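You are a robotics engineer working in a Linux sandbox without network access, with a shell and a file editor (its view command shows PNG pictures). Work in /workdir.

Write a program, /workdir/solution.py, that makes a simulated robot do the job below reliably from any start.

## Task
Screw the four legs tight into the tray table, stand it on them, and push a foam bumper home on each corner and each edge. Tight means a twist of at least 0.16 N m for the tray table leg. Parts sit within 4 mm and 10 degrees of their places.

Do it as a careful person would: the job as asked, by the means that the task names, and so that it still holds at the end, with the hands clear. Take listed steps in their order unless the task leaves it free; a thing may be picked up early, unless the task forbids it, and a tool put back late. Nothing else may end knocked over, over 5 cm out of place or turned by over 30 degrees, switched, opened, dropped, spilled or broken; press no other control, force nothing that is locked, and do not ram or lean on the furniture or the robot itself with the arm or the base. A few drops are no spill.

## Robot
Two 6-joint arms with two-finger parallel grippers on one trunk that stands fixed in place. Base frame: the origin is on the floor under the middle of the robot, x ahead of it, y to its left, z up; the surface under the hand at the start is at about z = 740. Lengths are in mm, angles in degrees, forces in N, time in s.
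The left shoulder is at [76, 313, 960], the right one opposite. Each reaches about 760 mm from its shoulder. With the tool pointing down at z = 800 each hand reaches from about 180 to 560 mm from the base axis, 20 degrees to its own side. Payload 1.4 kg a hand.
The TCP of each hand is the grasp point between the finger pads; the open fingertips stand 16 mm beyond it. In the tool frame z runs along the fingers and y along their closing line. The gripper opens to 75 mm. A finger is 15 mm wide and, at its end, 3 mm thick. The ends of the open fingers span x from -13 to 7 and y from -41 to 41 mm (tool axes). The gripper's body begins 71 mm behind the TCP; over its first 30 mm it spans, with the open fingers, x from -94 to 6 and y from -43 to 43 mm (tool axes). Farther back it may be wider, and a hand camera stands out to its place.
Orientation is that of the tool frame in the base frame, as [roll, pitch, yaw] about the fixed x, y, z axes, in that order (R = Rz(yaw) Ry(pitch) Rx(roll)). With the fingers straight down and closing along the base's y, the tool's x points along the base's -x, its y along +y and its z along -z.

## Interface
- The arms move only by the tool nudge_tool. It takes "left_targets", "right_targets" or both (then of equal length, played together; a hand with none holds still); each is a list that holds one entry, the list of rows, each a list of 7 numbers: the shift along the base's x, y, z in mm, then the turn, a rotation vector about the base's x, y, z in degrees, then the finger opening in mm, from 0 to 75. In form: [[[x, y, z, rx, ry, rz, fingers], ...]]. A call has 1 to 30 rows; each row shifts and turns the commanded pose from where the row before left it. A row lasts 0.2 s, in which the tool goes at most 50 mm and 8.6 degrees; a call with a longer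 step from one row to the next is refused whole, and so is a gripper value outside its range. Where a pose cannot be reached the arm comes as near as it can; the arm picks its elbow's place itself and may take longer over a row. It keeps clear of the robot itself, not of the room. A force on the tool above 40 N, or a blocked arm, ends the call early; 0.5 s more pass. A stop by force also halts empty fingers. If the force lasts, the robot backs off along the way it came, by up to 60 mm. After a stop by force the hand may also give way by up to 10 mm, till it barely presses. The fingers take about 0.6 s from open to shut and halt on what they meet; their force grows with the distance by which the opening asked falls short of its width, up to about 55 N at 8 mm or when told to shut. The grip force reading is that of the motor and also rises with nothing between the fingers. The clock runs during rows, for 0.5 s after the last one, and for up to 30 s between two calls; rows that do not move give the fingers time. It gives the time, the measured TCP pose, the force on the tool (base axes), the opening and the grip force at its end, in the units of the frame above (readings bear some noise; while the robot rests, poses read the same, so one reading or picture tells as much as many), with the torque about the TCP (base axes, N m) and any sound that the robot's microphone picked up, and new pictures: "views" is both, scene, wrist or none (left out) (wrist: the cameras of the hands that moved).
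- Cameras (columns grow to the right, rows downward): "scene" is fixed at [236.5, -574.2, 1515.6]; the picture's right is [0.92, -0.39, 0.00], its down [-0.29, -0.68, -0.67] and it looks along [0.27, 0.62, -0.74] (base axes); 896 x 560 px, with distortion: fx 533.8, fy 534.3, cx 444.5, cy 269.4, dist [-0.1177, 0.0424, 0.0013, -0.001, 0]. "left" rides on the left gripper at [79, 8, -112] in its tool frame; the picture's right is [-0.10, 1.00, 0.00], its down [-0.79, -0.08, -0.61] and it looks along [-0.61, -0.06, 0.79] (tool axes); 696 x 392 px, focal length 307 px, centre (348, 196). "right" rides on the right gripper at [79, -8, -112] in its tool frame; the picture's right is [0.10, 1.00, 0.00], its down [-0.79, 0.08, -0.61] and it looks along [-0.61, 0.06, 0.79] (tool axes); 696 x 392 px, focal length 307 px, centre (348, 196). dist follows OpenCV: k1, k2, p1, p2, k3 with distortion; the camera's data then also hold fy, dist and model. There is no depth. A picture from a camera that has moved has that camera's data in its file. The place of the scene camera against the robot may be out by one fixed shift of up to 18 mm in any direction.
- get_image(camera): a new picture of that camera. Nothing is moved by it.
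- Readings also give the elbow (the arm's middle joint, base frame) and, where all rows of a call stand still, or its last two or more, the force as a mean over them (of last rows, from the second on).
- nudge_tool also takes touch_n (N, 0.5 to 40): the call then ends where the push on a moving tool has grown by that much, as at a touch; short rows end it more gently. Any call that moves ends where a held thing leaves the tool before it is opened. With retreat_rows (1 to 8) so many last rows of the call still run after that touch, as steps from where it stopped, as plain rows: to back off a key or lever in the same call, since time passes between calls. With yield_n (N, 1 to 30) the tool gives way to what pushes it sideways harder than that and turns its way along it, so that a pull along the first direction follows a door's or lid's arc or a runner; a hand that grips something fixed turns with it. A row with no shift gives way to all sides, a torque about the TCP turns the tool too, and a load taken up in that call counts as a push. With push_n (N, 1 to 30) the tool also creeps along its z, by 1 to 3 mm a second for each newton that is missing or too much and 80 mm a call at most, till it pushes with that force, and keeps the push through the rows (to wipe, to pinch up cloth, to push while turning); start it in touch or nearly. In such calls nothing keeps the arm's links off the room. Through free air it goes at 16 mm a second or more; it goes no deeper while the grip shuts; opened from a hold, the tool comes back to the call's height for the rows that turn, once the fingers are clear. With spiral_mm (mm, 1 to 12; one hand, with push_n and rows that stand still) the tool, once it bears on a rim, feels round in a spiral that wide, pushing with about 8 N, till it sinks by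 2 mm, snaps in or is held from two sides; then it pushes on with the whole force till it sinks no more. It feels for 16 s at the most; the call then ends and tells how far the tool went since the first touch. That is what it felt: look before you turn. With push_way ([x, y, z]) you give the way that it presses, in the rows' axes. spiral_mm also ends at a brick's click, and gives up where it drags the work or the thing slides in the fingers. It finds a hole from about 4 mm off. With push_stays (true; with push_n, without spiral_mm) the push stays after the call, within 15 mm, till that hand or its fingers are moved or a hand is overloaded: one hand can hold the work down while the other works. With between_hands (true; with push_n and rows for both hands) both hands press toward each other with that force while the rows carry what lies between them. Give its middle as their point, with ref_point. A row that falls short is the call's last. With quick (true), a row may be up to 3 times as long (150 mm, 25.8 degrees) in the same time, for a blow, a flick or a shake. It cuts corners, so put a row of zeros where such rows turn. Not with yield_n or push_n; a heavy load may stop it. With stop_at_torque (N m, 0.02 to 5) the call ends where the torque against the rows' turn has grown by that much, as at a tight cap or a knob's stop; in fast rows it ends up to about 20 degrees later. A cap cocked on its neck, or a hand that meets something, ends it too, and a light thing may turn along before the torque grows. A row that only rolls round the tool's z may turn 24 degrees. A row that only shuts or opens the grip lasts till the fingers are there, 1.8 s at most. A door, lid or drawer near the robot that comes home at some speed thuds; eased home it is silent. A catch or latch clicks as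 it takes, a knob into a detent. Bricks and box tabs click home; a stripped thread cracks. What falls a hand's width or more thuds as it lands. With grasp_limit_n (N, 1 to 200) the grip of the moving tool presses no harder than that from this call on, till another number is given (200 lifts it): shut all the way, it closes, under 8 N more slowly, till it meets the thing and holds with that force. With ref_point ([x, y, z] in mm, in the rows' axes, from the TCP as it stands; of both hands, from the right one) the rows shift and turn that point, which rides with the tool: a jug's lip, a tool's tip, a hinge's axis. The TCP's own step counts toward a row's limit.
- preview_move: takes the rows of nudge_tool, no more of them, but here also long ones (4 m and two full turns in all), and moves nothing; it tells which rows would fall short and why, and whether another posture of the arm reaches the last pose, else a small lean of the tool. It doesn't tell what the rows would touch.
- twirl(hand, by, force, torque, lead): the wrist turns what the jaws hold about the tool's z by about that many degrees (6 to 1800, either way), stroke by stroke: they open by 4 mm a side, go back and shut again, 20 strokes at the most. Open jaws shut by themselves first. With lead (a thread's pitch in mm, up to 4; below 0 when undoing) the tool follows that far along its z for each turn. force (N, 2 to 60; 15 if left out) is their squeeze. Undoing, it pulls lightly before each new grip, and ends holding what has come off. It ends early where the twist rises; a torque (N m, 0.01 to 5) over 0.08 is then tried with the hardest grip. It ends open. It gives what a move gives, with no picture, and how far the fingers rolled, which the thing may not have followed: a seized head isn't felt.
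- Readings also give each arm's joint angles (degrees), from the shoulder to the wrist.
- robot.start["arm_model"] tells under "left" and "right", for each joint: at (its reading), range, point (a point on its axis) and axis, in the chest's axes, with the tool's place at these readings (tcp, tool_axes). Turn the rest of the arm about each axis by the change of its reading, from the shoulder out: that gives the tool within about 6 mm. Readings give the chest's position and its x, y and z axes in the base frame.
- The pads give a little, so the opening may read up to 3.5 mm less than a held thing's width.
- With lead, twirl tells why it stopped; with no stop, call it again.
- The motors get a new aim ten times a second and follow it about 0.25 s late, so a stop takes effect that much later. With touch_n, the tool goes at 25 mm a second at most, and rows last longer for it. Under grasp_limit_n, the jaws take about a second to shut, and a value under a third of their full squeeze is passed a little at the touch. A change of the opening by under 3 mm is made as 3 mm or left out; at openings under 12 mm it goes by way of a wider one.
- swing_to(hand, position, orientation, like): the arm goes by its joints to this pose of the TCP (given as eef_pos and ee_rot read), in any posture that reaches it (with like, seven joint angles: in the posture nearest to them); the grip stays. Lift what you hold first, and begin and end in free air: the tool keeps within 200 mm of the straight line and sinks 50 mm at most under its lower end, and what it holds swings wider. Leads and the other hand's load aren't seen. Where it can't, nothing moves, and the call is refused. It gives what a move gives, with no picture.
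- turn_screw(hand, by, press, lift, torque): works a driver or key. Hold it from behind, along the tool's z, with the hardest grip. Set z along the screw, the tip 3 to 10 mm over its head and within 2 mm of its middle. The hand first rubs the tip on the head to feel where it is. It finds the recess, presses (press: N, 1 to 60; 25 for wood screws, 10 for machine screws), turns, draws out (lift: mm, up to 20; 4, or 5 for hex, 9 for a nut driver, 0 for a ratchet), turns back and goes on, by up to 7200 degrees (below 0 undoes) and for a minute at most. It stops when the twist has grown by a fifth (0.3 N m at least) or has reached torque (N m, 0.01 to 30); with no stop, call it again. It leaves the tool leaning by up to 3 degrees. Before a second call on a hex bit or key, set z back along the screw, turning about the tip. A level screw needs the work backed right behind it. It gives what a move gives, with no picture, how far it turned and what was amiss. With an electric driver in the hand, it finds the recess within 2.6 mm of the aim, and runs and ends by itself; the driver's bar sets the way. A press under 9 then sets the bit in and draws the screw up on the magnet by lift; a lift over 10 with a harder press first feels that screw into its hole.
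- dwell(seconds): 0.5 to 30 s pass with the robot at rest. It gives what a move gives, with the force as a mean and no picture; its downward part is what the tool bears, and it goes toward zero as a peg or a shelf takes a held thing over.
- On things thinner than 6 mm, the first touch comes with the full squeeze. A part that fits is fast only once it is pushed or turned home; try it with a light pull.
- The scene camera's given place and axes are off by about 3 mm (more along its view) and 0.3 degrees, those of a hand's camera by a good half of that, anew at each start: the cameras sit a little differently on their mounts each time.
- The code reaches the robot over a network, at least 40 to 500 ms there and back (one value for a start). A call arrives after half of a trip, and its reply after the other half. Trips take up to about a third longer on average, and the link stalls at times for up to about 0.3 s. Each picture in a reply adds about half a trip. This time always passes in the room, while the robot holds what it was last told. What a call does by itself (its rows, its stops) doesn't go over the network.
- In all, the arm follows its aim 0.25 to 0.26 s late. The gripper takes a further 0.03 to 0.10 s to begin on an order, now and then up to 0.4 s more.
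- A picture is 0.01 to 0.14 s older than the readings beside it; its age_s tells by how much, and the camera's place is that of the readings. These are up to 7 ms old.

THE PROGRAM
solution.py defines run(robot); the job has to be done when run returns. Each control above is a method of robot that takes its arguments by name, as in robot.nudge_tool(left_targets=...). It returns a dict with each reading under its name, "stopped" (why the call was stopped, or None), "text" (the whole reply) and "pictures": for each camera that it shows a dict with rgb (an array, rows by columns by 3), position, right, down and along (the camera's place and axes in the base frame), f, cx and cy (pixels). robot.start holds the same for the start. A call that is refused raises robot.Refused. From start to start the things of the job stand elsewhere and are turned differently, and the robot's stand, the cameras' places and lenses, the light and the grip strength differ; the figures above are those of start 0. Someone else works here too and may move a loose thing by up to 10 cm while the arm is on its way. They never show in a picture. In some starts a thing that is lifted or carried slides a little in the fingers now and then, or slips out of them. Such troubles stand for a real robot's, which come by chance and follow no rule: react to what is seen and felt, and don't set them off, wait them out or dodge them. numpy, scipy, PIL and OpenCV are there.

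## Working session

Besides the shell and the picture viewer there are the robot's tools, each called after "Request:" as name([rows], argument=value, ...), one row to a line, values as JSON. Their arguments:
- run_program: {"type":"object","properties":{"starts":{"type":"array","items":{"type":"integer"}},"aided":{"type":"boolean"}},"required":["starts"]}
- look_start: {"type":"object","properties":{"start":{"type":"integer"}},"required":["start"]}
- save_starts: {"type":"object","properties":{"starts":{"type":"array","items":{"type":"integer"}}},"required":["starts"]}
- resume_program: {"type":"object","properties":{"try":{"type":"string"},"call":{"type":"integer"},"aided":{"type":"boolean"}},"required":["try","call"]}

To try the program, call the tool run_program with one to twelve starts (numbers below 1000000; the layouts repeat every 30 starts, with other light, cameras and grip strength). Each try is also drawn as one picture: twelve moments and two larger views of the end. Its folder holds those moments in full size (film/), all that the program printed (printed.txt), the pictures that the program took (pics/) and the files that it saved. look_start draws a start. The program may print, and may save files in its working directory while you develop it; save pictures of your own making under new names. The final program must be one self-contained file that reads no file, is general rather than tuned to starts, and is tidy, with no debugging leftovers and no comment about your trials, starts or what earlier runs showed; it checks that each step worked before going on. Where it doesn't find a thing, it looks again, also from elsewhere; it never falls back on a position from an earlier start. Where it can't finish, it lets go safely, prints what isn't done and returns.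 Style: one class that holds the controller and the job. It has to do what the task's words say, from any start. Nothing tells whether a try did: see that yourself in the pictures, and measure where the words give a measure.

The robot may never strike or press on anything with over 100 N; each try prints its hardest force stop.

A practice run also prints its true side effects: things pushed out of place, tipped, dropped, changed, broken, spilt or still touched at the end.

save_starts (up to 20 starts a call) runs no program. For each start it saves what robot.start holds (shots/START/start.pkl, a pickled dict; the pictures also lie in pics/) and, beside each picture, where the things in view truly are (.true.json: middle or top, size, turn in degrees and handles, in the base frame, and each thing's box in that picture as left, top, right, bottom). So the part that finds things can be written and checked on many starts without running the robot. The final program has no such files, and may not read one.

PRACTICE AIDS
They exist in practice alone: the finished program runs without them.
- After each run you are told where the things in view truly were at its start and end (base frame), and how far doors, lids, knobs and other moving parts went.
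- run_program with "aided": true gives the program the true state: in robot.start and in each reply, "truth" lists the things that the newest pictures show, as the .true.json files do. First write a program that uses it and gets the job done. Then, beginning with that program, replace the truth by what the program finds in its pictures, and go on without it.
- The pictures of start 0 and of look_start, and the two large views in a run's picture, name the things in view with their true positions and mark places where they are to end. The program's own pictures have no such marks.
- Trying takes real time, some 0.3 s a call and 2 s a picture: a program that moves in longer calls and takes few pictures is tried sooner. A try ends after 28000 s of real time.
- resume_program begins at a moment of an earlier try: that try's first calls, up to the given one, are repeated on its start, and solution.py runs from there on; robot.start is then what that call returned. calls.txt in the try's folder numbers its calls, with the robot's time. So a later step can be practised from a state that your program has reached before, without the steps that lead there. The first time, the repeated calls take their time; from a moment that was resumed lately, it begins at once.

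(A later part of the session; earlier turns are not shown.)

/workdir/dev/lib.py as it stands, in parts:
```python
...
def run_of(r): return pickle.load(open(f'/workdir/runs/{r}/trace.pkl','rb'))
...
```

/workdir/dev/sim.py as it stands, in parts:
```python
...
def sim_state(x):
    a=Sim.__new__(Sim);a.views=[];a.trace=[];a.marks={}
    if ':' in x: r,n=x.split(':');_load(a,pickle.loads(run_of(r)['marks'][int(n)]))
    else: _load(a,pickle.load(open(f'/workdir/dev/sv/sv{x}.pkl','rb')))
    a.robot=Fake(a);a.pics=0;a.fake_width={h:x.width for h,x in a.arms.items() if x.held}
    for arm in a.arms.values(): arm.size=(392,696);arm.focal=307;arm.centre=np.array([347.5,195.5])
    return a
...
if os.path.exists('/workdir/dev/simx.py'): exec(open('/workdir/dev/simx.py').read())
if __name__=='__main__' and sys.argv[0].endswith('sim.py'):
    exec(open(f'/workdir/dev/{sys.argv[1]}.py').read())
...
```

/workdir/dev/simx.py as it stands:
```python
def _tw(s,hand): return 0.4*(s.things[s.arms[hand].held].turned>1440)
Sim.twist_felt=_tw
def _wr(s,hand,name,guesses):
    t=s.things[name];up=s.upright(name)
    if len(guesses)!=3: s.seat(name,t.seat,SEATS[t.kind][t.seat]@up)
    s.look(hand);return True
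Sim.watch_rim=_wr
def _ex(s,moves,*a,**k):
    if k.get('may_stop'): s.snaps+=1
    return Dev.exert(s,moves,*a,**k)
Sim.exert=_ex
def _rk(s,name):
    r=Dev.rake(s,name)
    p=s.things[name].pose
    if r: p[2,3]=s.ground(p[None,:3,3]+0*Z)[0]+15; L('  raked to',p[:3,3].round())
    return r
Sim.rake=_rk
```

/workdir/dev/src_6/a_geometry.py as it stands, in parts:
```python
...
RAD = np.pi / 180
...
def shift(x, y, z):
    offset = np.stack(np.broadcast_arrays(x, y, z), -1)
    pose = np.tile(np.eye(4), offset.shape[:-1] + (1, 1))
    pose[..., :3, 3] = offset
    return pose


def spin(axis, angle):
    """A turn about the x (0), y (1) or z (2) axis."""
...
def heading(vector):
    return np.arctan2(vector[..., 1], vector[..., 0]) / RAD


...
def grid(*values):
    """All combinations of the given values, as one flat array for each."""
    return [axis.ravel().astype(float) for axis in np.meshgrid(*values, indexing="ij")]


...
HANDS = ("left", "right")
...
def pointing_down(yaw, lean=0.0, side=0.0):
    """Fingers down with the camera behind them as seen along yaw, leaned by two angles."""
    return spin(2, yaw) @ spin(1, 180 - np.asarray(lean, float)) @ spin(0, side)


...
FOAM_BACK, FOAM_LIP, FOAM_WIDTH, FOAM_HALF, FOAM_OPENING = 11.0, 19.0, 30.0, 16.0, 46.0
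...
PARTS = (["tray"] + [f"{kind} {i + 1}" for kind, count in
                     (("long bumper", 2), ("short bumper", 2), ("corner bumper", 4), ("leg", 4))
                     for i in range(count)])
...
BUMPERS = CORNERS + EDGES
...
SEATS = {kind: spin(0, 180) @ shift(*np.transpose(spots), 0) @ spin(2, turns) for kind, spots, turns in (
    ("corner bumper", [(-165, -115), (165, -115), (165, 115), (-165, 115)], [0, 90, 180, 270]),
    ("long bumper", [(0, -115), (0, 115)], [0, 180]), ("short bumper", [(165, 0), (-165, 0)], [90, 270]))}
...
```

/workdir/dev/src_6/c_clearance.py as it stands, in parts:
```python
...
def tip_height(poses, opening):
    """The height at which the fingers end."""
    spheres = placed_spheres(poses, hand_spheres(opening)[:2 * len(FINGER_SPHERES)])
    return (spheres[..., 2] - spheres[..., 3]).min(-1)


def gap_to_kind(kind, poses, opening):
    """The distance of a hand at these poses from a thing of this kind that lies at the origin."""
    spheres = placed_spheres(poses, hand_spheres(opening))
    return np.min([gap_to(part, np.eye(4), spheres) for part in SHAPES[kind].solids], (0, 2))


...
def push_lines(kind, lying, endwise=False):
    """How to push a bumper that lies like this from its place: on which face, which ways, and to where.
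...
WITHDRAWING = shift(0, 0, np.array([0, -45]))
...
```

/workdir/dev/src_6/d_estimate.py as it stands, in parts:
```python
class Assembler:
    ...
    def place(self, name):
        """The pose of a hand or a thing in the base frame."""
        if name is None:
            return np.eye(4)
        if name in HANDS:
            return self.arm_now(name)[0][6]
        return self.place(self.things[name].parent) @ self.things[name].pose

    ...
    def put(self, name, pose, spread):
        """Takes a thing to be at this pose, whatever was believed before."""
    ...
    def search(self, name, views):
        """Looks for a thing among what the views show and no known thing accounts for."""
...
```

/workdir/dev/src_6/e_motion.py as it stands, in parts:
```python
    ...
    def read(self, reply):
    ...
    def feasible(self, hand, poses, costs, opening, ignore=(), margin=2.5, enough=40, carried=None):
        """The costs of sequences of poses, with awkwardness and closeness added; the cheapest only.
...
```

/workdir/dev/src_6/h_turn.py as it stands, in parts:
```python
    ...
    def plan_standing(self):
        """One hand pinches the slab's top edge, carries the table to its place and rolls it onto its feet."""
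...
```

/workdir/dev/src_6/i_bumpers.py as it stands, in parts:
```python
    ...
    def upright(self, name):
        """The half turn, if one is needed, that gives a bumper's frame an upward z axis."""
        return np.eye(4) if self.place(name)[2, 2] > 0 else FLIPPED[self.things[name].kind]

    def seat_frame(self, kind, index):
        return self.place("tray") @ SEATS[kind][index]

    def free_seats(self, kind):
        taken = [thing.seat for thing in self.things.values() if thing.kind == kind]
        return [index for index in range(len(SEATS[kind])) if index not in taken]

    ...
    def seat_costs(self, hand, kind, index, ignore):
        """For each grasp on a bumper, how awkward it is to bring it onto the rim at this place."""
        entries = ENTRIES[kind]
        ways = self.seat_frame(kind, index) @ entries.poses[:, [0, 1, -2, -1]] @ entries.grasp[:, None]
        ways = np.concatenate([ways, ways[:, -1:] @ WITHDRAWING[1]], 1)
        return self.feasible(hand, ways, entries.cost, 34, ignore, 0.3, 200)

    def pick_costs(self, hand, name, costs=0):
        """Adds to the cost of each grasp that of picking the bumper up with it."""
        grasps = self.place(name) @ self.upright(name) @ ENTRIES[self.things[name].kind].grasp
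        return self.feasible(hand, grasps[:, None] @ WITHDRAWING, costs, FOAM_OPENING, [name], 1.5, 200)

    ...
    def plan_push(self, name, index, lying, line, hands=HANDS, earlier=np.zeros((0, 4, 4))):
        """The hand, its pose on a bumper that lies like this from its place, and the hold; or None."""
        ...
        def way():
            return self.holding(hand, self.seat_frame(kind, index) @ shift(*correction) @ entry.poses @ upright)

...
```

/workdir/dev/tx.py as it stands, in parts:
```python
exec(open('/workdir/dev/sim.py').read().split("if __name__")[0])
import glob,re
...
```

```bash
cd /workdir; cat > dev/sw.py <<'EOF'
exec(open('/workdir/dev/sim.py').read().split("if __name__")[0])
a=sim_state('063_start20:360')
for h in HANDS: a.arms[h].held=None
for n in BUMPERS:
    a.put(n,shift(900,900,500),np.ones(6))
T0=a.place('tray').copy(); part=int(sys.argv[1])
for x in (335,350,365,380,395,410,425)[part::2]:
  for y,yaw in ((-30,0),(80,0),(135,0),(-30,-9),(80,9),(80,-9)):
    T=shift(x,y,884)@spin(2,90+yaw)@spin(0,180); a.things['tray'].pose=T
    out=[];t=time.time()
    for kind in SEATS:
        name=[n for n in BUMPERS if a.things[n].kind==kind][0]
        for i in sorted(range(len(SEATS[kind])),key=lambda i:(-round(a.seat_frame(kind,i)[0,3]/120),-a.seat_frame(kind,i)[1,3])):
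            cs=[a.seat_costs(h,kind,i,[name]) for h in HANDS]
            p=a.plan_push(name,i,np.eye(4),push_lines(kind,np.eye(4))[0])
            out.append(f"{kind[0]}{'/'.join(str(int(np.isfinite(c).sum())) for c in cs)}:{min(c.min() for c in cs):.0f}:{p.cost if p else np.inf:.0f}")
    print(x,y,yaw,' '.join(f'{o:14}' for o in out),flush=True)
EOF
(OMP_NUM_THREADS=1 OPENBLAS_NUM_THREADS=1 python3 dev/sw.py 0 > /tmp/sw0.txt 2>&1 &); OMP_NUM_THREADS=1 OPENBLAS_NUM_THREADS=1 python3 dev/sw.py 1 > /tmp/sw1.txt 2>&1; sleep 25; sort -n -s -k1,1 /tmp/sw0.txt /tmp/sw1.txt
```

```text
335 -30 0 c9/0:2:2       c0/12:2:2      c17/6:2:5      c3/13:2:8      l25/41:3:3     l42/46:2:2     s28/4:2:2      s0/28:2:2     
335 80 0 c14/0:2:2      c2/8:2:2       c10/2:2:5      c8/16:2:2      l53/14:2:2     l39/38:2:2     s26/0:2:2      s26/31:2:1    
335 135 0 c16/0:2:2      c6/7:2:2       c6/1:2:3       c10/14:2:2     l65/6:2:2      l38/32:2:2     s25/0:2:2      s36/28:2:1    
335 -30 -9 c7/1:2:2       c0/11:2:2      c16/4:2:4      c4/12:2:8      l16/38:2:2     l45/45:2:2     s26/2:2:2      s1/26:2:2     
335 80 9 c13/0:2:2      c3/7:2:2       c6/3:2:inf     c7/17:2:2      l51/6:2:2      l37/42:2:2     s23/0:2:2      s6/29:2:2     
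335 80 -9 c13/0:2:2      c3/9:2:2       c14/2:2:2      c9/15:2:2      l44/22:3:3     l51/36:2:2     s25/0:2:2      s29/36:2:1    
350 -30 0 c9/0:2:2       c0/11:2:2      c18/6:2:4      c3/15:2:6      l22/37:3:3     l42/49:2:2     s27/4:2:2      s0/27:2:2     
350 80 0 c12/0:2:2      c2/8:2:2       c12/2:2:4      c8/16:2:2      l51/11:3:2     l41/38:2:2     s25/0:2:2      s24/29:2:1    
350 135 0 c15/0:2:2      c5/6:2:2       c14/1:2:2      c10/14:2:2     l60/5:2:3      l40/31:2:2     s25/0:2:2      s33/27:2:1    
350 -30 -9 c6/0:2:2       c0/11:2:2      c16/4:2:3      c4/13:2:7      l7/35:3:2      l44/46:2:2     s28/2:2:2      s1/28:2:2     
350 80 9 c13/0:2:2      c1/6:2:2       c7/3:2:inf     c7/17:2:2      l47/2:2:2      l40/41:2:2     s25/0:2:2      s5/30:2:2     
350 80 -9 c12/0:2:2      c3/9:2:2       c14/1:2:2      c9/15:2:2      l23/18:3:3     l60/35:2:2     s31/0:2:2      s25/35:2:1    
365 -30 0 c8/0:2:2       c0/10:2:2      c18/5:2:4      c3/16:2:5      l17/34:3:3     l42/50:2:2     s27/3:2:2      s0/27:2:2     
365 80 0 c12/0:2:2      c1/7:2:2       c12/2:2:3      c8/16:2:2      l40/8:3:3      l46/38:2:2     s26/0:2:2      s22/29:2:2    
365 135 0 c14/0:2:2      c4/6:2:2       c14/0:2:2      c9/13:2:2      l49/3:2:3      l53/31:2:2     s25/0:2:2      s31/26:2:1    
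365 -30 -9 c4/0:2:2       c0/11:2:2      c16/4:2:2      c4/16:2:7      l2/32:3:3      l44/46:2:2     s30/2:2:2      s0/29:2:2     
365 80 9 c12/0:2:2      c1/4:2:3       c10/3:2:inf    c6/17:2:2      l42/0:3:2      l40/42:2:2     s23/0:2:2      s4/29:2:2     
365 80 -9 c7/0:2:2       c1/8:2:2       c15/1:2:2      c8/15:2:2      l10/14:3:3     l61/34:2:2     s34/0:2:2      s23/33:2:1    
380 -30 0 c7/0:2:2       c0/8:2:2       c17/5:2:3      c3/17:2:3      l11/22:3:3     l41/50:2:2     s29/2:2:2      s0/29:2:2     
380 80 0 c10/0:2:2      c0/6:2:2       c12/2:2:3      c7/15:2:2      l23/5:3:3      l51/36:2:2     s27/0:2:2      s20/30:2:2    
380 135 0 c12/0:2:2      c3/5:2:3       c14/0:2:2      c9/13:2:2      l24/1:3:3      l61/30:2:2     s31/0:2:2      s30/26:2:1    
380 -30 -9 c4/0:2:3       c0/11:2:2      c15/4:2:2      c4/16:2:6      l1/28:3:3      l46/47:2:2     s31/1:2:2      s0/28:2:2     
380 80 9 c11/0:2:2      c0/4:2:3       c13/3:2:7      c6/16:2:2      l39/0:3:3      l42/41:2:2     s24/0:2:2      s4/30:2:2     
380 80 -9 c4/0:2:2       c1/8:2:2       c16/1:2:2      c8/15:2:2      l8/12:3:3      l62/36:2:2     s33/0:2:2      s20/31:2:1    
395 -30 0 c6/0:2:2       c0/7:2:2       c17/5:2:3      c3/16:2:3      l6/11:3:4      l42/51:2:2     s30/2:2:2      s0/32:2:2     
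395 80 0 c7/0:2:2       c0/5:2:3       c14/2:2:2      c8/16:2:2      l9/1:3:3       l53/38:2:2     s30/0:2:2      s17/29:2:2    
395 135 0 c7/0:2:2       c2/5:2:3       c15/0:2:2      c10/13:2:2     l11/0:3:3      l63/30:2:2     s34/0:2:2      s26/26:2:1    
395 -30 -9 c4/0:2:3       c0/10:2:2      c15/4:2:2      c4/17:2:5      l0/24:3:3      l44/46:2:2     s31/0:2:2      s0/28:2:2     
395 80 9 c10/0:2:2      c0/4:2:3       c5/15:2:2      c14/3:2:5      l37/0:3:3      l47/40:2:2     s3/29:2:2      s26/0:2:2     
395 80 -9 c4/0:2:3       c1/7:2:2       c17/1:2:2      c8/14:2:2      l6/9:4:4       l65/34:2:2     s32/0:2:2      s18/29:2:1    
410 -30 0 c5/0:2:3       c0/5:2:2       c17/4:2:2      c3/16:2:2      l1/4:4:4       l41/50:2:2     s30/1:2:2      s0/33:2:2     
410 80 0 c4/0:2:2       c0/5:2:3       c15/2:2:2      c8/16:2:2      l5/0:3:4       l53/37:2:2     s30/0:2:2      s17/28:2:2    
410 135 0 c4/0:2:2       c1/4:2:4       c17/0:2:2      c9/13:2:2      l8/0:3:3       l66/30:2:2     s33/0:2:2      s25/26:2:1    
410 -30 -9 c4/0:2:3       c0/9:2:2       c15/4:2:2      c4/17:2:4      l0/18:3:4      l44/45:2:2     s29/0:2:2      s0/30:2:2     
410 80 9 c0/3:2:4       c8/0:2:2       c5/15:2:2      c15/2:2:4      l29/0:3:3      l47/38:2:2     s2/28:2:2      s27/0:2:2     
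410 80 -9 c4/0:2:3       c0/7:2:2       c17/1:2:2      c8/14:2:2      l5/6:5:4       l67/34:2:2     s32/0:2:2      s19/29:2:1    
425 -30 0 c4/0:2:3       c0/4:2:3       c15/4:2:2      c3/16:2:2      l0/2:6:6       l40/49:2:2     s29/0:2:2      s0/32:2:2     
425 80 0 c4/0:2:3       c0/5:2:3       c16/1:2:2      c7/15:2:2      l4/0:4:4       l53/36:2:2     s32/0:2:2      s16/28:2:2    
425 135 0 c4/0:2:3       c1/4:2:4       c17/0:2:2      c9/13:2:2      l6/0:3:4       l66/29:2:2     s32/0:2:2      s22/25:2:1    
425 -30 -9 c3/0:2:4       c0/8:2:2       c15/4:2:2      c3/18:2:3      l0/14:3:4      l42/46:2:2     s28/0:2:2      s0/32:2:2     
425 80 9 c0/3:2:5       c7/0:2:2       c5/15:2:2      c15/2:2:3      l16/0:3:3      l49/37:2:2     s2/27:2:2      s27/0:2:2     
425 80 -9 c4/0:2:3       c0/6:2:2       c17/1:2:2      c8/14:2:2      l3/3:5:6       l66/33:2:2     s32/0:2:2      s16/28:2:1    
```

```bash
cd /workdir; sed -n 655,700p runs/063_start21/log.txt | cut -c1-220; cat > dev/t1.py <<'EOF'
exec(open('/workdir/dev/sim.py').read().split("if __name__")[0])
VERB=True
a=sim_state('063_start21:700')
for n in PARTS: print(n,a.place(n)[:3,3],a.place(n)[:3,0],a.things[n].seat,a.things[n].lost)
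name='long bumper 2'; a.things[name].lost=False
print(a.free_seats('long bumper'))
for h in HANDS:
    s=a.seat_costs(h,'long bumper',a.free_seats('long bumper')[0],[name]); p=a.pick_costs(h,name)
    print(h,np.isfinite(s).sum(),np.isfinite(p).sum(),np.isfinite(s+p).sum())
EOF
python3 dev/t1.py
```

```text
[658 1884]   look right innov 0.3 0.17 try:141/0.90/0.51 sh2:145/0.98/0.95 co3:170/0.79/0.46 sh2(array([-1.8,  1.2,  0.9]), 172.0, 80)
[658 1884]    off [ -0.8 -33.3   8.  -13.7   0.6  -0.5] ('true', array([ -0. , -32.9,   6. ]), 0, 80, [337.0, -43.0], 82.0) 29.2
[658 1884] MARK entry
[660 1897] entered left p [402.6 149.6 889.1] q [-21.2  23.3  96.   51.7  -0.1 -38. ] lag [-1.7  1.1  0.4  9.2  4.7  0.3] F [3.7, 4.0, -1.9] [0.04, -0.32, 0.03] w 29.6
[661 1898]   look left innov 0.8 0.23 sh2:455/1.00/1.00 co4:170/0.60/0.37 sh2(array([-3.7, -0. ,  2.7]), -168.0, 92)
[661 1898]   look right innov 0.3 0.07 sh2:163/0.96/0.96 sh2(array([-3. ,  0.1,  1.6]), -168.0, 92)
[661 1898]    off [ -0.1 -22.7   0.3  -1.3  -0.4  19.6] ('true', array([ -0.9, -23.9,  -1. ]), 20, 92, [337.0, -43.0], 82.0) 29.6
[661 1898]    miss [-4.8 -0.5  0.1]
[663 1902] MARK push_home short bumper 2
[663 1902]   pushing short bumper 2 1 left 1.6 at [ 25.9 -24.3  -5.3] [ 0.   0.5 -0.9] slant 0.0 q [-21.   7. 120.  43.  29.  70.] hold [318. -85. 906.]
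[666 1909]    rim [(1, 1490), (1, 1528), (1, 1482)] [  1.6 -24.9  -1.1   3.2  -0.2  21.1] ('true', array([  0.2, -23.7,  -1. ]), 22, 92, [337.0, -42.0], 82.0)
[667 1912]   settle left 0.27 calls 0
[668 1918] pushed [ -1.4  -1.9  -0.   -2.7 -17.8  -1.8] left p [336.1 162.3 879.8] q [-19.5   6.8 120.3  45.2  29.1  69.9] lag [-0.5 -0.4 -1.5 -1.1 -0.4  0.3] F [-1.2, 1.8, -1.5] [-0.03, 0.04, -0.01] w 0.0
[670 1921]    rim [(0, 1302), (0, 845), (1, 1472), (0, 1377), (0, 1395)] [ -0.3 -15.6   0.5   0.7  -0.3  13.3] ('true', array([ -2.7, -14.1,   0. ]), 14, 91, [337.0, -43.0], 82.0)
[670 1921] MARK push_home short bumper 2
[670 1921]   pushing short bumper 2 1 left 0.6 at [-71.   -4.   -6.4] [ 0.  0. -1.] slant 0.0 q [-25.  42.  69.  66.  -0. -22.] hold [354.  37. 904.]
[675 1938]    rim [(1, 1063), (1, 1085), (1, 1093)] [ -1.4 -13.6   3.6   1.8   0.9  13.6] ('true', array([ -2.7, -14.1,   0. ]), 14, 91, [337.0, -43.0], 82.0)
[677 1942]   settle left 0.49 calls 1
[678 1948] pushed [-1.2 -0.1  0.  -9.  -0.7 -0.8] left p [435.1 151.2 880.1] q [-19.3  37.8  76.1  63.7   0.9 -29.9] lag [-0.1 -1.6 -0.3 -0.9 -0.6  0.3] F [1.2, -0.2, -0.5] [-0.02, -0.01, 0.01] w 0.0
[680 1951]    rim [(0, 192), (1, 999), (1, 1007), (1, 1033)] [  2.1 -13.1   2.8   1.6   1.   13. ] ('true', array([  1.1, -12.6,   0. ]), 13, 91, [337.0, -42.0], 82.0)
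[680 1951] MARK push_home short bumper 2
[680 1951]   pushing short bumper 2 1 left 1.6 at [  0.  -24.3  -5.3] [ 0.   0.5 -0.9] slant 0.0 q [-20.  13. 114.  45.  29.  71.] hold [346. -91. 904.]
[685 1965]    rim [(1, 1610), (1, 1615), (0, 1515)] [  4.3 -16.1   1.2   0.4  -0.2  13.2] ('true', array([  1.1, -12.6,   0. ]), 13, 91, [337.0, -42.0], 82.0)
[686 1969]   settle left 0.23 calls 0
[687 1975] SOUND heard: snap
[687 1975] pushed [ -1.4  -1.9  -0.   -2.8 -17.8  -1.8] left p [363.9 153.5 878.7] q [-19.   13.3 113.   46.8  29.3  71.6] lag [ 0.1  0.9 -0.8 -1.  -0.7  0.5] F [-3.2, 0.8, -0.3] [-0.01, 0.06, 0.02] w 0.0
[689 1978]   look left innov 0.5 0.04 co4:327/0.76/0.39
[690 1980]   fitting 0 [226.3 -19.9] None
[690 1980]   plan long bumper 2 None
[690 1980] MISHAP no bumper can be brought to its place ['next_step', 'next_bumper_step']
[690 1980] MARK let_go 
[692 1982] MARK find long bumper 2
[694 1987]   look right innov 1.5 0.37 bod:276/0.93/0.59
[694 1987]     cand long bumper 2 0.71 886 [ 359.4 -260.   765.6] [0. 0. 1.] [-0.  1. -0.] 754/1.00
[694 1987]     cand long bumper 2 0.71 858 [ 359.5 -248.8  765.3] [0. 0. 1.] [ 0. -1.  0.] 741/0.99
[694 1987]     cand long bumper 2 0.71 887 [ 359.5 -259.5  766.5] [0. 0. 1.] [-0.  1. -0.] 755/1.00
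[694 1987]   search long bumper 2 True [ 359.5 -259.5  766.5] [0. 0. 1.] 0.0
[696 1991]   look right innov 0.7 0.08 
[696 1991] MARK check_slot long bumper 2
[698 1995]   look right innov 1.2 0.3 
[700 2003]   look right innov 0.6 0.06 
[700 2003]    slot long bumper 2 [ 0.   1.  -0.1] [ 0.   1.  -0.1]
[700 2003]   look right innov 0.1 0.06 
[700 2003]   fitting 0 [226.1 -21.6] None
[700 2003]   plan long bumper 2 None
[700 2003] MISHAP no bumper can be brought to its place ['next_step', 'next_bumper_step']
tray [339.8 -39.1 884.4] [-0.2 -1.   0. ] None False
long bumper 1 [451.7 -56.4 885.3] [0.2 1.  0. ] 1 False
long bumper 2 [ 359.6 -261.3  765.1] [ 1. -0. -0.] None True
short bumper 1 [ 315.  -201.2  884. ] [-1.   0.2  0. ] 0 False
short bumper 2 [364.8 123.4 884.2] [ 1.  -0.2  0. ] 1 False
corner bumper 1 [ 427.4 -218.8  884.8] [ 0.2  1.  -0. ] 2 False
corner bumper 2 [ 202.  -184.9  885. ] [ 1.  -0.1 -0. ] 1 False
corner bumper 3 [252.3 141.2 885. ] [-0.1 -1.  -0. ] 0 False
corner bumper 4 [477.3 106.1 885. ] [-1.   0.1 -0. ] 3 False
leg 1 [291.4  86.  811.2] [-0.2 -1.   0. ] 1 False
leg 2 [ 256.2 -144.7  811.8] [-0.1 -1.  -0. ] 0 False
leg 3 [423.3  66.  811.4] [-0.2 -1.   0. ] 2 False
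leg 4 [ 387.6 -165.   811.9] [-0.2 -1.   0. ] 3 False
[0]
left 40 0 0
right 41 0 0
```

```bash
cd /workdir; grep -n "FOAM_OPENING\|FOAM_HALF" src/a_geometry.py; cat >> dev/t1.py <<'EOF'
kind='long bumper'
for sd in (0,8,16,24,32):
    along, lean, side, roll = grid(np.linspace(-100,100,11), np.arange(-60, 61, 7.5), (-sd,sd), (0, 180))
    grasps = shift(along, 4, 0) @ pointing_down(0, lean, side) @ spin(2, roll)
    grasps = grasps @ shift(0, 0, (tip_height(grasps, FOAM_OPENING) + 12) / -grasps[:,2,2])
    ok=gap_to_kind(kind, grasps, FOAM_OPENING) > 1
    G=a.place(name)@a.upright(name)@grasps[ok]
    for h in HANDS:
        c=a.feasible(h,G[:,None]@WITHDRAWING,0,FOAM_OPENING,[name],1.5,200); f=np.isfinite(c)
        print(sd,h,ok.sum(),f.sum(),sorted(set(zip(along[ok][f],lean[ok][f])))[:8])
print(pointing_down(0,0,20)[:3,:3])
EOF
python3 dev/t1.py | tail -14
```

```text
212:FOAM_BACK, FOAM_LIP, FOAM_WIDTH, FOAM_HALF, FOAM_OPENING = 11.0, 19.0, 30.0, 16.0, 46.0
314:    across, tall, wide = (-FOAM_BACK, FOAM_LIP), (-FOAM_HALF, FOAM_HALF), (-LEG_RADIUS, LEG_RADIUS)
315:    flat, on_back = shift(0, 0, FOAM_HALF), shift(0, 0, FOAM_BACK) @ spin(0, 90)
right 41 0 0
0 left 608 0 []
0 right 608 0 []
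8 left 596 0 []
8 right 596 0 []
16 left 520 0 []
16 right 520 19 [(np.float64(-100.0), np.float64(-30.0)), (np.float64(-100.0), np.float64(-22.5)), (np.float64(-100.0), np.float64(-15.0)), (np.float64(-100.0), np.float64(-7.5)), (np.float64(-80.0), np.float64(-30.0)), (np.float64(-80.0), np.float64(-22.5)), (np.float64(-80.0), np.float64(-15.0)), (np.float64(-80.0), np.float64(-7.5))]
24 left 432 0 []
24 right 432 49 [(np.float64(-100.0), np.float64(-15.0)), (np.float64(-100.0), np.float64(-7.5)), (np.float64(-80.0), np.float64(-15.0)), (np.float64(-80.0), np.float64(-7.5)), (np.float64(-80.0), np.float64(0.0)), (np.float64(-60.0), np.float64(-15.0)), (np.float64(-60.0), np.float64(-7.5)), (np.float64(-60.0), np.float64(0.0))]
32 left 428 0 []
32 right 428 54 [(np.float64(-100.0), np.float64(-15.0)), (np.float64(-100.0), np.float64(-7.5)), (np.float64(-100.0), np.float64(0.0)), (np.float64(-80.0), np.float64(-15.0)), (np.float64(-80.0), np.float64(-7.5)), (np.float64(-80.0), np.float64(0.0)), (np.float64(-60.0), np.float64(-15.0)), (np.float64(-60.0), np.float64(-7.5))]
[[-1.   0.   0. ]
 [ 0.   0.9 -0.3]
 [-0.  -0.3 -0.9]]
```

```bash
cd /workdir; for s in 11 14 15 18 21 8; do echo == $s; awk '/MARK tip_onto_feet/{f=1} f{print; n++} n>13{exit}' runs/063_start$s/log.txt | grep -v "look\|grip" | cut -c1-250; done
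```

```text
== 11
[298 966] MARK tip_onto_feet 
[303 978]    table [355.2  62.9 858.5] 104.18999466536916 {'try': (array([ 0. ,  0.3, -0.4]), 87.0, 104)} (array([390.2, 223.9, 746. ]), np.float64(0.0204868045556168))
[304 985] carry right p [309.   85.3 938. ] q [ 75.6  21.  124.4 -26.6  47.  -53.7] lag [-0.2  0.9  0.3 -3.   2.9 -1.5] F [-1.5, 1.1, -1.0] [-0.08, 0.24, -0.15] w 11.9
[304 985]    miss [-0.5  0.3  0.1 -0.3  0.8 -0.1] [ 0.  -0.6 -0.5 -1.8  1.4 -0.9] ([401.0, 87.0, 896.0], 92.0, 160)
[305 986]    table [403.7  85.5 903.1] 159.37620925785436 {'try': (array([ 0.2, -0.9, -0.3]), 92.0, 160)} (array([432.9, -31.5, 746.6]), np.float64(0.5530078307592703))
[310 1004]   fitting 0 [470.2 -75.3] None
[310 1004]   fitting 1 [457.1 254.5] corner bumper 1 left 3.5 at [39.8  4.   6.8] [-0.4  0.  -0.9] q [ -5.  13. 111.  36.  -4.  -5.] hold [340.  79. 903.]
[310 1004] MARK fit_bumper 
[310 1004] MARK pick_up left corner bumper 1 12
== 14
[282 832] MARK tip_onto_feet 
[287 842]    table [412.8 114.2 858.2] 104.25574913309201 {'try': (array([-0.4,  1. , -0.7]), 87.0, 104)} (array([445.8, 275.6, 745.7]), np.float64(-0.33928897718192275))
[288 849] carry left p [330.7 120.6 938.3] q [-64.3   6.6 139.2  -1.9 -65.2  45.1] lag [ 0.1  0.6  0.3 -1.8 -3.3 -0.1] F [-3.6, -0.3, 0.3] [0.05, 0.33, 0.03] w 11.8
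[288 849]    miss [ 0.5  0.   0.3 -0.3 -0.1 -0.1] [ 0.  -0.4 -0.4 -1.  -2.4  0.3] ([420.0, 120.0, 896.0], 89.0, 159)
[289 849]    table [424.5 120.  903.3] 159.35938988738928 {'try': (array([-0.8,  1.5, -0.2]), 89.0, 160)} (array([451.7, 237.6, 746.3]), np.float64(0.28193745692351513))
[294 863]   fitting 1 [486.8 283.4] corner bumper 1 left 3.5 at [38.8  4.   6.7] [-0.3  0.  -1. ] q [ 1. 24. 96. 46. -0.  5.] hold [367. 118. 904.]
[294 863] MARK fit_bumper 
[294 863] MARK pick_up left corner bumper 1 12
== 15
[280 820] MARK tip_onto_feet 
[286 834]    table [455.5  -2.1 858.1] 104.06221826997567 {'try': (array([ 0.1,  1.8, -0.8]), -89.0, 104)} (array([478.1, 160.5, 744.6]), np.float64(-1.3816704425414628))
[287 841] carry left p [316.  -30.8 937.2] q [-70.3  12.5 141.  -41.7 -36.3  67.2] lag [ 0.1  0.3  0.2 -2.6 -2.3  1.1] F [-0.9, -2.0, -1.2] [0.1, 0.16, 0.09] w 11.8
[287 841]    miss [ 0.4 -0.2  0.2  0.6 -0.9 -0.2] [ 0.  -0.6 -0.5 -2.3 -1.   1. ] ([408.0, -36.0, 896.0], -91.0, 160)
[288 842]    table [408.4 -33.7 903.1] 159.45780248186406 {'try': (array([-0.6,  2.6, -0.4]), -91.0, 160)} (array([437.7,  82.8, 746.5]), np.float64(0.5205410494885427))
[293 853]   fitting 3 [473.6 128.9] corner bumper 3 left 3.1 at [37.8  4.   6.3] [-0.1  0.  -1. ] q [-20.  35.  79.  60.  -3. -18.] hold [346.  -1. 903.]
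[293 853] MARK fit_bumper 
[293 853] MARK pick_up left corner bumper 3 12
== 18
[287 944] MARK tip_onto_feet 
[293 958]    table [404.7  57.2 858.8] 104.2025000540216 {'try': (array([-0.1, -0.5, -0.2]), -90.0, 104)} (array([ 428.7, -105.6,  746. ]), np.float64(-0.006336272619137162))
[294 966] carry right p [312.5  84.1 938.1] q [ 75.   19.1 130.8 -40.1  39.4 -63.5] lag [-0.3  0.7  0.6 -3.2  3.  -1.1] F [-0.7, 0.2, 0.3] [-0.16, 0.22, 0.09] w 11.9
[294 966]    miss [-0.5  0.3  0.3 -0.1  1.4  0.2] [ 0.  -0.6 -0.5 -2.2  0.9 -1. ] ([401.0, 88.0, 896.0], -89.0, 159)
[295 967]    table [404.7  86.3 903.5] 158.9609679930528 {'try': (array([ 0.8, -0.4,  0.1]), -89.0, 159)} (array([430.8, -30.9, 746.8]), np.float64(0.7870147777902048))
[300 985]   pushing corner bumper 1 2 None
[300 985]   fitting 2 [465.5 -75.6] None
[300 985]   fitting 3 [461.5 254.4] corner bumper 2 left 3.2 at [37.8  4.   6.3] [-0.1  0.  -1. ] q [-4. 25. 94. 53. -4. -7.] hold [344.  74. 903.]
[300 985] MARK fit_bumper 
== 21
[309 935] MARK tip_onto_feet 
[315 950]    table [374.4 -48.7 859. ] 104.26192501965474 {'try': (array([0.1, 2.7, 0. ]), 84.0, 104)} (array([415.9, 110.1, 745.7]), np.float64(-0.32015220549283185))
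[316 952] STOPPED stopped in row 8 (left hand): the held thing left the tool; the commanded pose is now the measured one
[318 954] FAILED tip_onto_feet a move was stopped: stopped in row 8 (left hand): the held thing left the tool; the commanded pose is now the measured one
[318 954] MISHAP a move was stopped: stopped in row 8 (left hand): the held thing left the tool; the commanded pose is now the measured one ['next_step', 'tip_onto_feet', 'carry_table', 'exert', 'drive']
[318 954] MARK let_go 
[319 957] carry left p [403.  -59.9 985. ] q [-49.2  12.6 102.   13.5   5.2  42.3] lag [-0.3  1.1  0.4 -0.6 -0.5 -0.2] F [0.5, -0.3, 0.7] [0.01, 0.04, -0.05] w 0.0
[319 957]    miss [ 0.  -0.  -0.3  0.3 -0.1  0. ] [0. 0. 0. 0. 0. 0.] ([359.0, -46.0, 857.0], 86.0, 104)
[322 961] MARK find tray
[324 966]     cand tray 0.58 -934 [380.4  89.8 858.9] [-1.   0.1 -0.2] [-0.2  0.   1. ] 576/0.57 258/0.06 294/0.00 277/0.00 405/0.00
== 8
[269 835] MARK tip_onto_feet 
[274 845]    table [360.6 102.6 858.4] 104.11345304956406 {'try': (array([-0.6,  1.2, -0.5]), -91.0, 104)} (array([381.8, -60.6, 745.6]), np.float64(-0.35382709989448813))
[275 851] carry left p [332.3  83.9 937.2] q [-65.9   9.4 139.3 -13.1 -60.1  56.1] lag [-0.5  0.2  0.2 -3.6 -1.2 -1. ] F [0.1, 0.2, -1.3] [0.42, -0.09, 0.03] w 11.7
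[275 851]    miss [-0.2 -0.3 -0.1 -1.5  1.4 -1.9] [ 0.  -0.5 -0.4 -1.3 -2.   0.5] ([420.0, 65.0, 896.0], -101.0, 160)
[276 852]    table [427.9  83.8 902.6] 159.60060940708112 {'try': (array([ 2.7, 18.5, -0.9]), -102.0, 160)} (array([450. , -26.2, 738.1]), np.float64(-7.934226769486713))
[282 866]   fitting 1 [518.4 217.9] corner bumper 3 left 3.7 at [39.8  4.   6.8] [-0.4  0.  -0.9] q [-7. 28. 91. 41.  2.  6.] hold [355.  55. 903.]
[282 866] MARK fit_bumper 
[282 866] MARK pick_up left corner bumper 3 12
```

```bash
cd /workdir; sed -n '/^def rolling/,/^$/p' src/a_geometry.py; grep -n "TABLE_SECTION" src/a_geometry.py; cat > dev/t2.py <<'EOF'
exec(open('/workdir/dev/sim.py').read().split("if __name__")[0])
a=sim_state('063_start11:298')
p=a.plan_standing()
for T in p.poses: print(T[:3,3], round(np.arccos(T[2,2])/RAD), round(heading(T[:3,0])))
print(p.way[:,:3,3])
R=run_of('063_start11')
for c in R['calls'][302:311]:
    print(c['n'],c['call'][0],c['right_eef_pos'],[(t['centre'],t['yaw'],t['tilt']) for t in c.get('truth') or [] if 'top' in t['name']])
EOF
python3 dev/t2.py
```

```text
def rolling(table, angles):
    """The poses of the table as it rolls over its long edges and feet, without sliding."""
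    poses = [table]
    for turned in table @ spin(0, angles):
        points = carry(turned, TABLE_SECTION)
        lowest = np.argmin(points[:, 2])
        offset = carry(poses[-1], TABLE_SECTION)[lowest] - points[lowest]
        poses.append(shift(*offset[:2], BOARD_TOP - points[lowest, 2]) @ turned)
    return np.array(poses[1:])

216:TABLE_SECTION = np.array([[0, side * y, z] for side in (-1, 1) for y, z in ((115, -6), (115, 6), (81, 137.0))])
276:        points = carry(turned, TABLE_SECTION)
278:        offset = carry(poses[-1], TABLE_SECTION)[lowest] - points[lowest]
[355.8  63.2 859.1] 104 86
[355.8  63.2 859.1] 104 86
[355.8  63.2 899.1] 104 86
[379.8  66.6 904.1] 104 87
[403.8  70.  922.3] 115 88
[427.8  73.4 925.9] 125 89
[447.   76.2 915.1] 135 90
[451.8  76.9 904.7] 145 90
[432.4  76.9 905. ] 152 90
[410.3  76.9 902.4] 160 90
[368.4  76.9 883. ] 180 90
[368.4  76.9 883. ] 180 90
[[ 320.4   50.1  998.1]
 [ 331.5   64.8  957.1]
 [ 331.5   64.8  997.1]
 [ 355.5   67.8 1002.1]
 [ 361.1   71.4 1013.8]
 [ 369.9   74.4 1008.7]
 [ 375.6   76.5  986.6]
 [ 369.1   76.9  962.6]
 [ 343.2   76.9  952.4]
 [ 315.4   76.9  937. ]
 [ 267.4   76.9  883. ]
 [ 227.6   61.5  897.5]]
303 nudge_tool [325.8, 65.2, 959.4] [([348.0, 63.0, 857.0], 87.0, 104)]
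304 nudge_tool [308.3, 82.5, 938.0] [([401.0, 87.0, 896.0], 92.0, 160)]
305 nudge_tool [308.2, 82.5, 938.0] [([401.0, 87.0, 896.0], 92.0, 160)]
306 nudge_tool [246.4, 80.6, 882.1] [([350.0, 84.0, 876.0], 93.0, 180)]
307 nudge_tool [207.4, 63.8, 896.5] [([350.0, 84.0, 876.0], 93.0, 180)]
308 nudge_tool [229.4, -419.8, 1053.6] [([350.0, 84.0, 876.0], 93.0, 180)]
309 nudge_tool [230.0, -420.5, 1054.5] [([350.0, 84.0, 876.0], 93.0, 180)]
310 nudge_tool [229.9, -420.5, 1054.5] [([350.0, 84.0, 876.0], 93.0, 180)]
311 nudge_tool [229.6, -420.5, 1054.1] [([350.0, 84.0, 876.0], 93.0, 180)]
```

```bash
cd /workdir; cat > dev/oe.py <<'EOF'
import re,glob,sys,numpy as np
np.set_printoptions(precision=1,suppress=True,linewidth=200)
for r in sorted(glob.glob(f'runs/{sys.argv[1]}_start*')):
    seq=[];name=None
    def flush():
        if seq and max(abs(s[2]) for s in seq)>3.5 or seq and max(np.hypot(s[0],s[1]) for s in seq)>5: print(r[5:],name,' | '.join(f'{s[3]}:{s[0]:.0f},{s[1]:.0f},{s[2]:.0f} w{s[4]:.0f}' for s in seq))
    tot=0
    for l in open(r+'/log.txt'):
        m=re.search(r'MARK pick_up (\w+) (\w+ bumper \d)',l)
        if m: flush();seq=[];name=m.group(1)+' '+m.group(2)
        m=re.search(r"\[(\d+) \d+\]\s+off \[(.*?)\] \('true', array\(\[(.*?)\]\).*\) ([\d.]+)$",l)
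        if m:
            e=np.array(m.group(2).split(),float);t=np.array(m.group(3).split(','),float)
            seq.append((*(e[:3]-t),m.group(1),float(m.group(4))))
    flush()
EOF
python3 dev/oe.py 063; sed -n '/\[462 /,/\[478 /p' runs/063_start2/log.txt | cut -c1-260
```

```text
063_start11 right corner bumper 3 436:2,1,1 w22 | 439:1,1,4 w29 | 442:-1,-0,0 w29
063_start11 right short bumper 2 605:4,0,1 w22 | 608:6,-0,1 w29 | 612:-2,1,-0 w30
063_start14 right corner bumper 3 411:1,0,3 w20 | 414:-0,1,4 w29 | 417:-2,0,1 w29
063_start14 left long bumper 1 439:5,5,4 w21 | 441:2,1,2 w21 | 444:-4,1,4 w29 | 447:-0,1,4 w29 | 450:2,1,3 w29
063_start15 left corner bumper 3 302:2,8,3 w22 | 305:1,2,3 w29 | 308:1,2,2 w29
063_start18 left corner bumper 2 310:2,8,3 w20 | 313:3,-1,2 w29 | 316:2,0,2 w29
063_start18 left long bumper 1 507:-1,2,2 w21 | 510:8,6,6 w29 | 513:-2,0,2 w29 | 516:1,2,3 w29
063_start2 left corner bumper 2 330:2,9,3 w21 | 333:1,2,3 w29 | 336:2,1,2 w29
063_start2 right long bumper 1 469:-1,2,8 w22 | 472:6,16,7 w29 | 475:6,3,11 w29
063_start2 right long bumper 2 529:-5,-2,-1 w21 | 532:-7,-2,1 w29 | 535:-7,-1,-0 w29
063_start21 right corner bumper 1 462:-1,4,3 w21 | 465:6,9,5 w29 | 468:-0,3,0 w29 | 472:-1,2,2 w29 | 475:-1,2,1 w29
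063_start23 right corner bumper 3 484:1,0,1 w22 | 487:0,0,4 w29 | 490:-1,-0,0 w29
063_start5 left long bumper 1 387:3,2,0 w21 | 390:1,2,3 w29 | 393:-9,3,1 w29
063_start5 left long bumper 2 450:0,1,1 w21 | 453:0,0,1 w29 | 456:5,-2,1 w29 | 458:2,-2,-0 w29 | 462:6,-2,1 w29 | 465:3,-1,1 w30
063_start6 left long bumper 2 511:-1,1,0 w20 | 514:-0,3,1 w29 | 517:-7,2,1 w29
063_start8 left long bumper 1 469:1,1,0 w22 | 472:6,4,3 w29 | 475:10,6,6 w29
```

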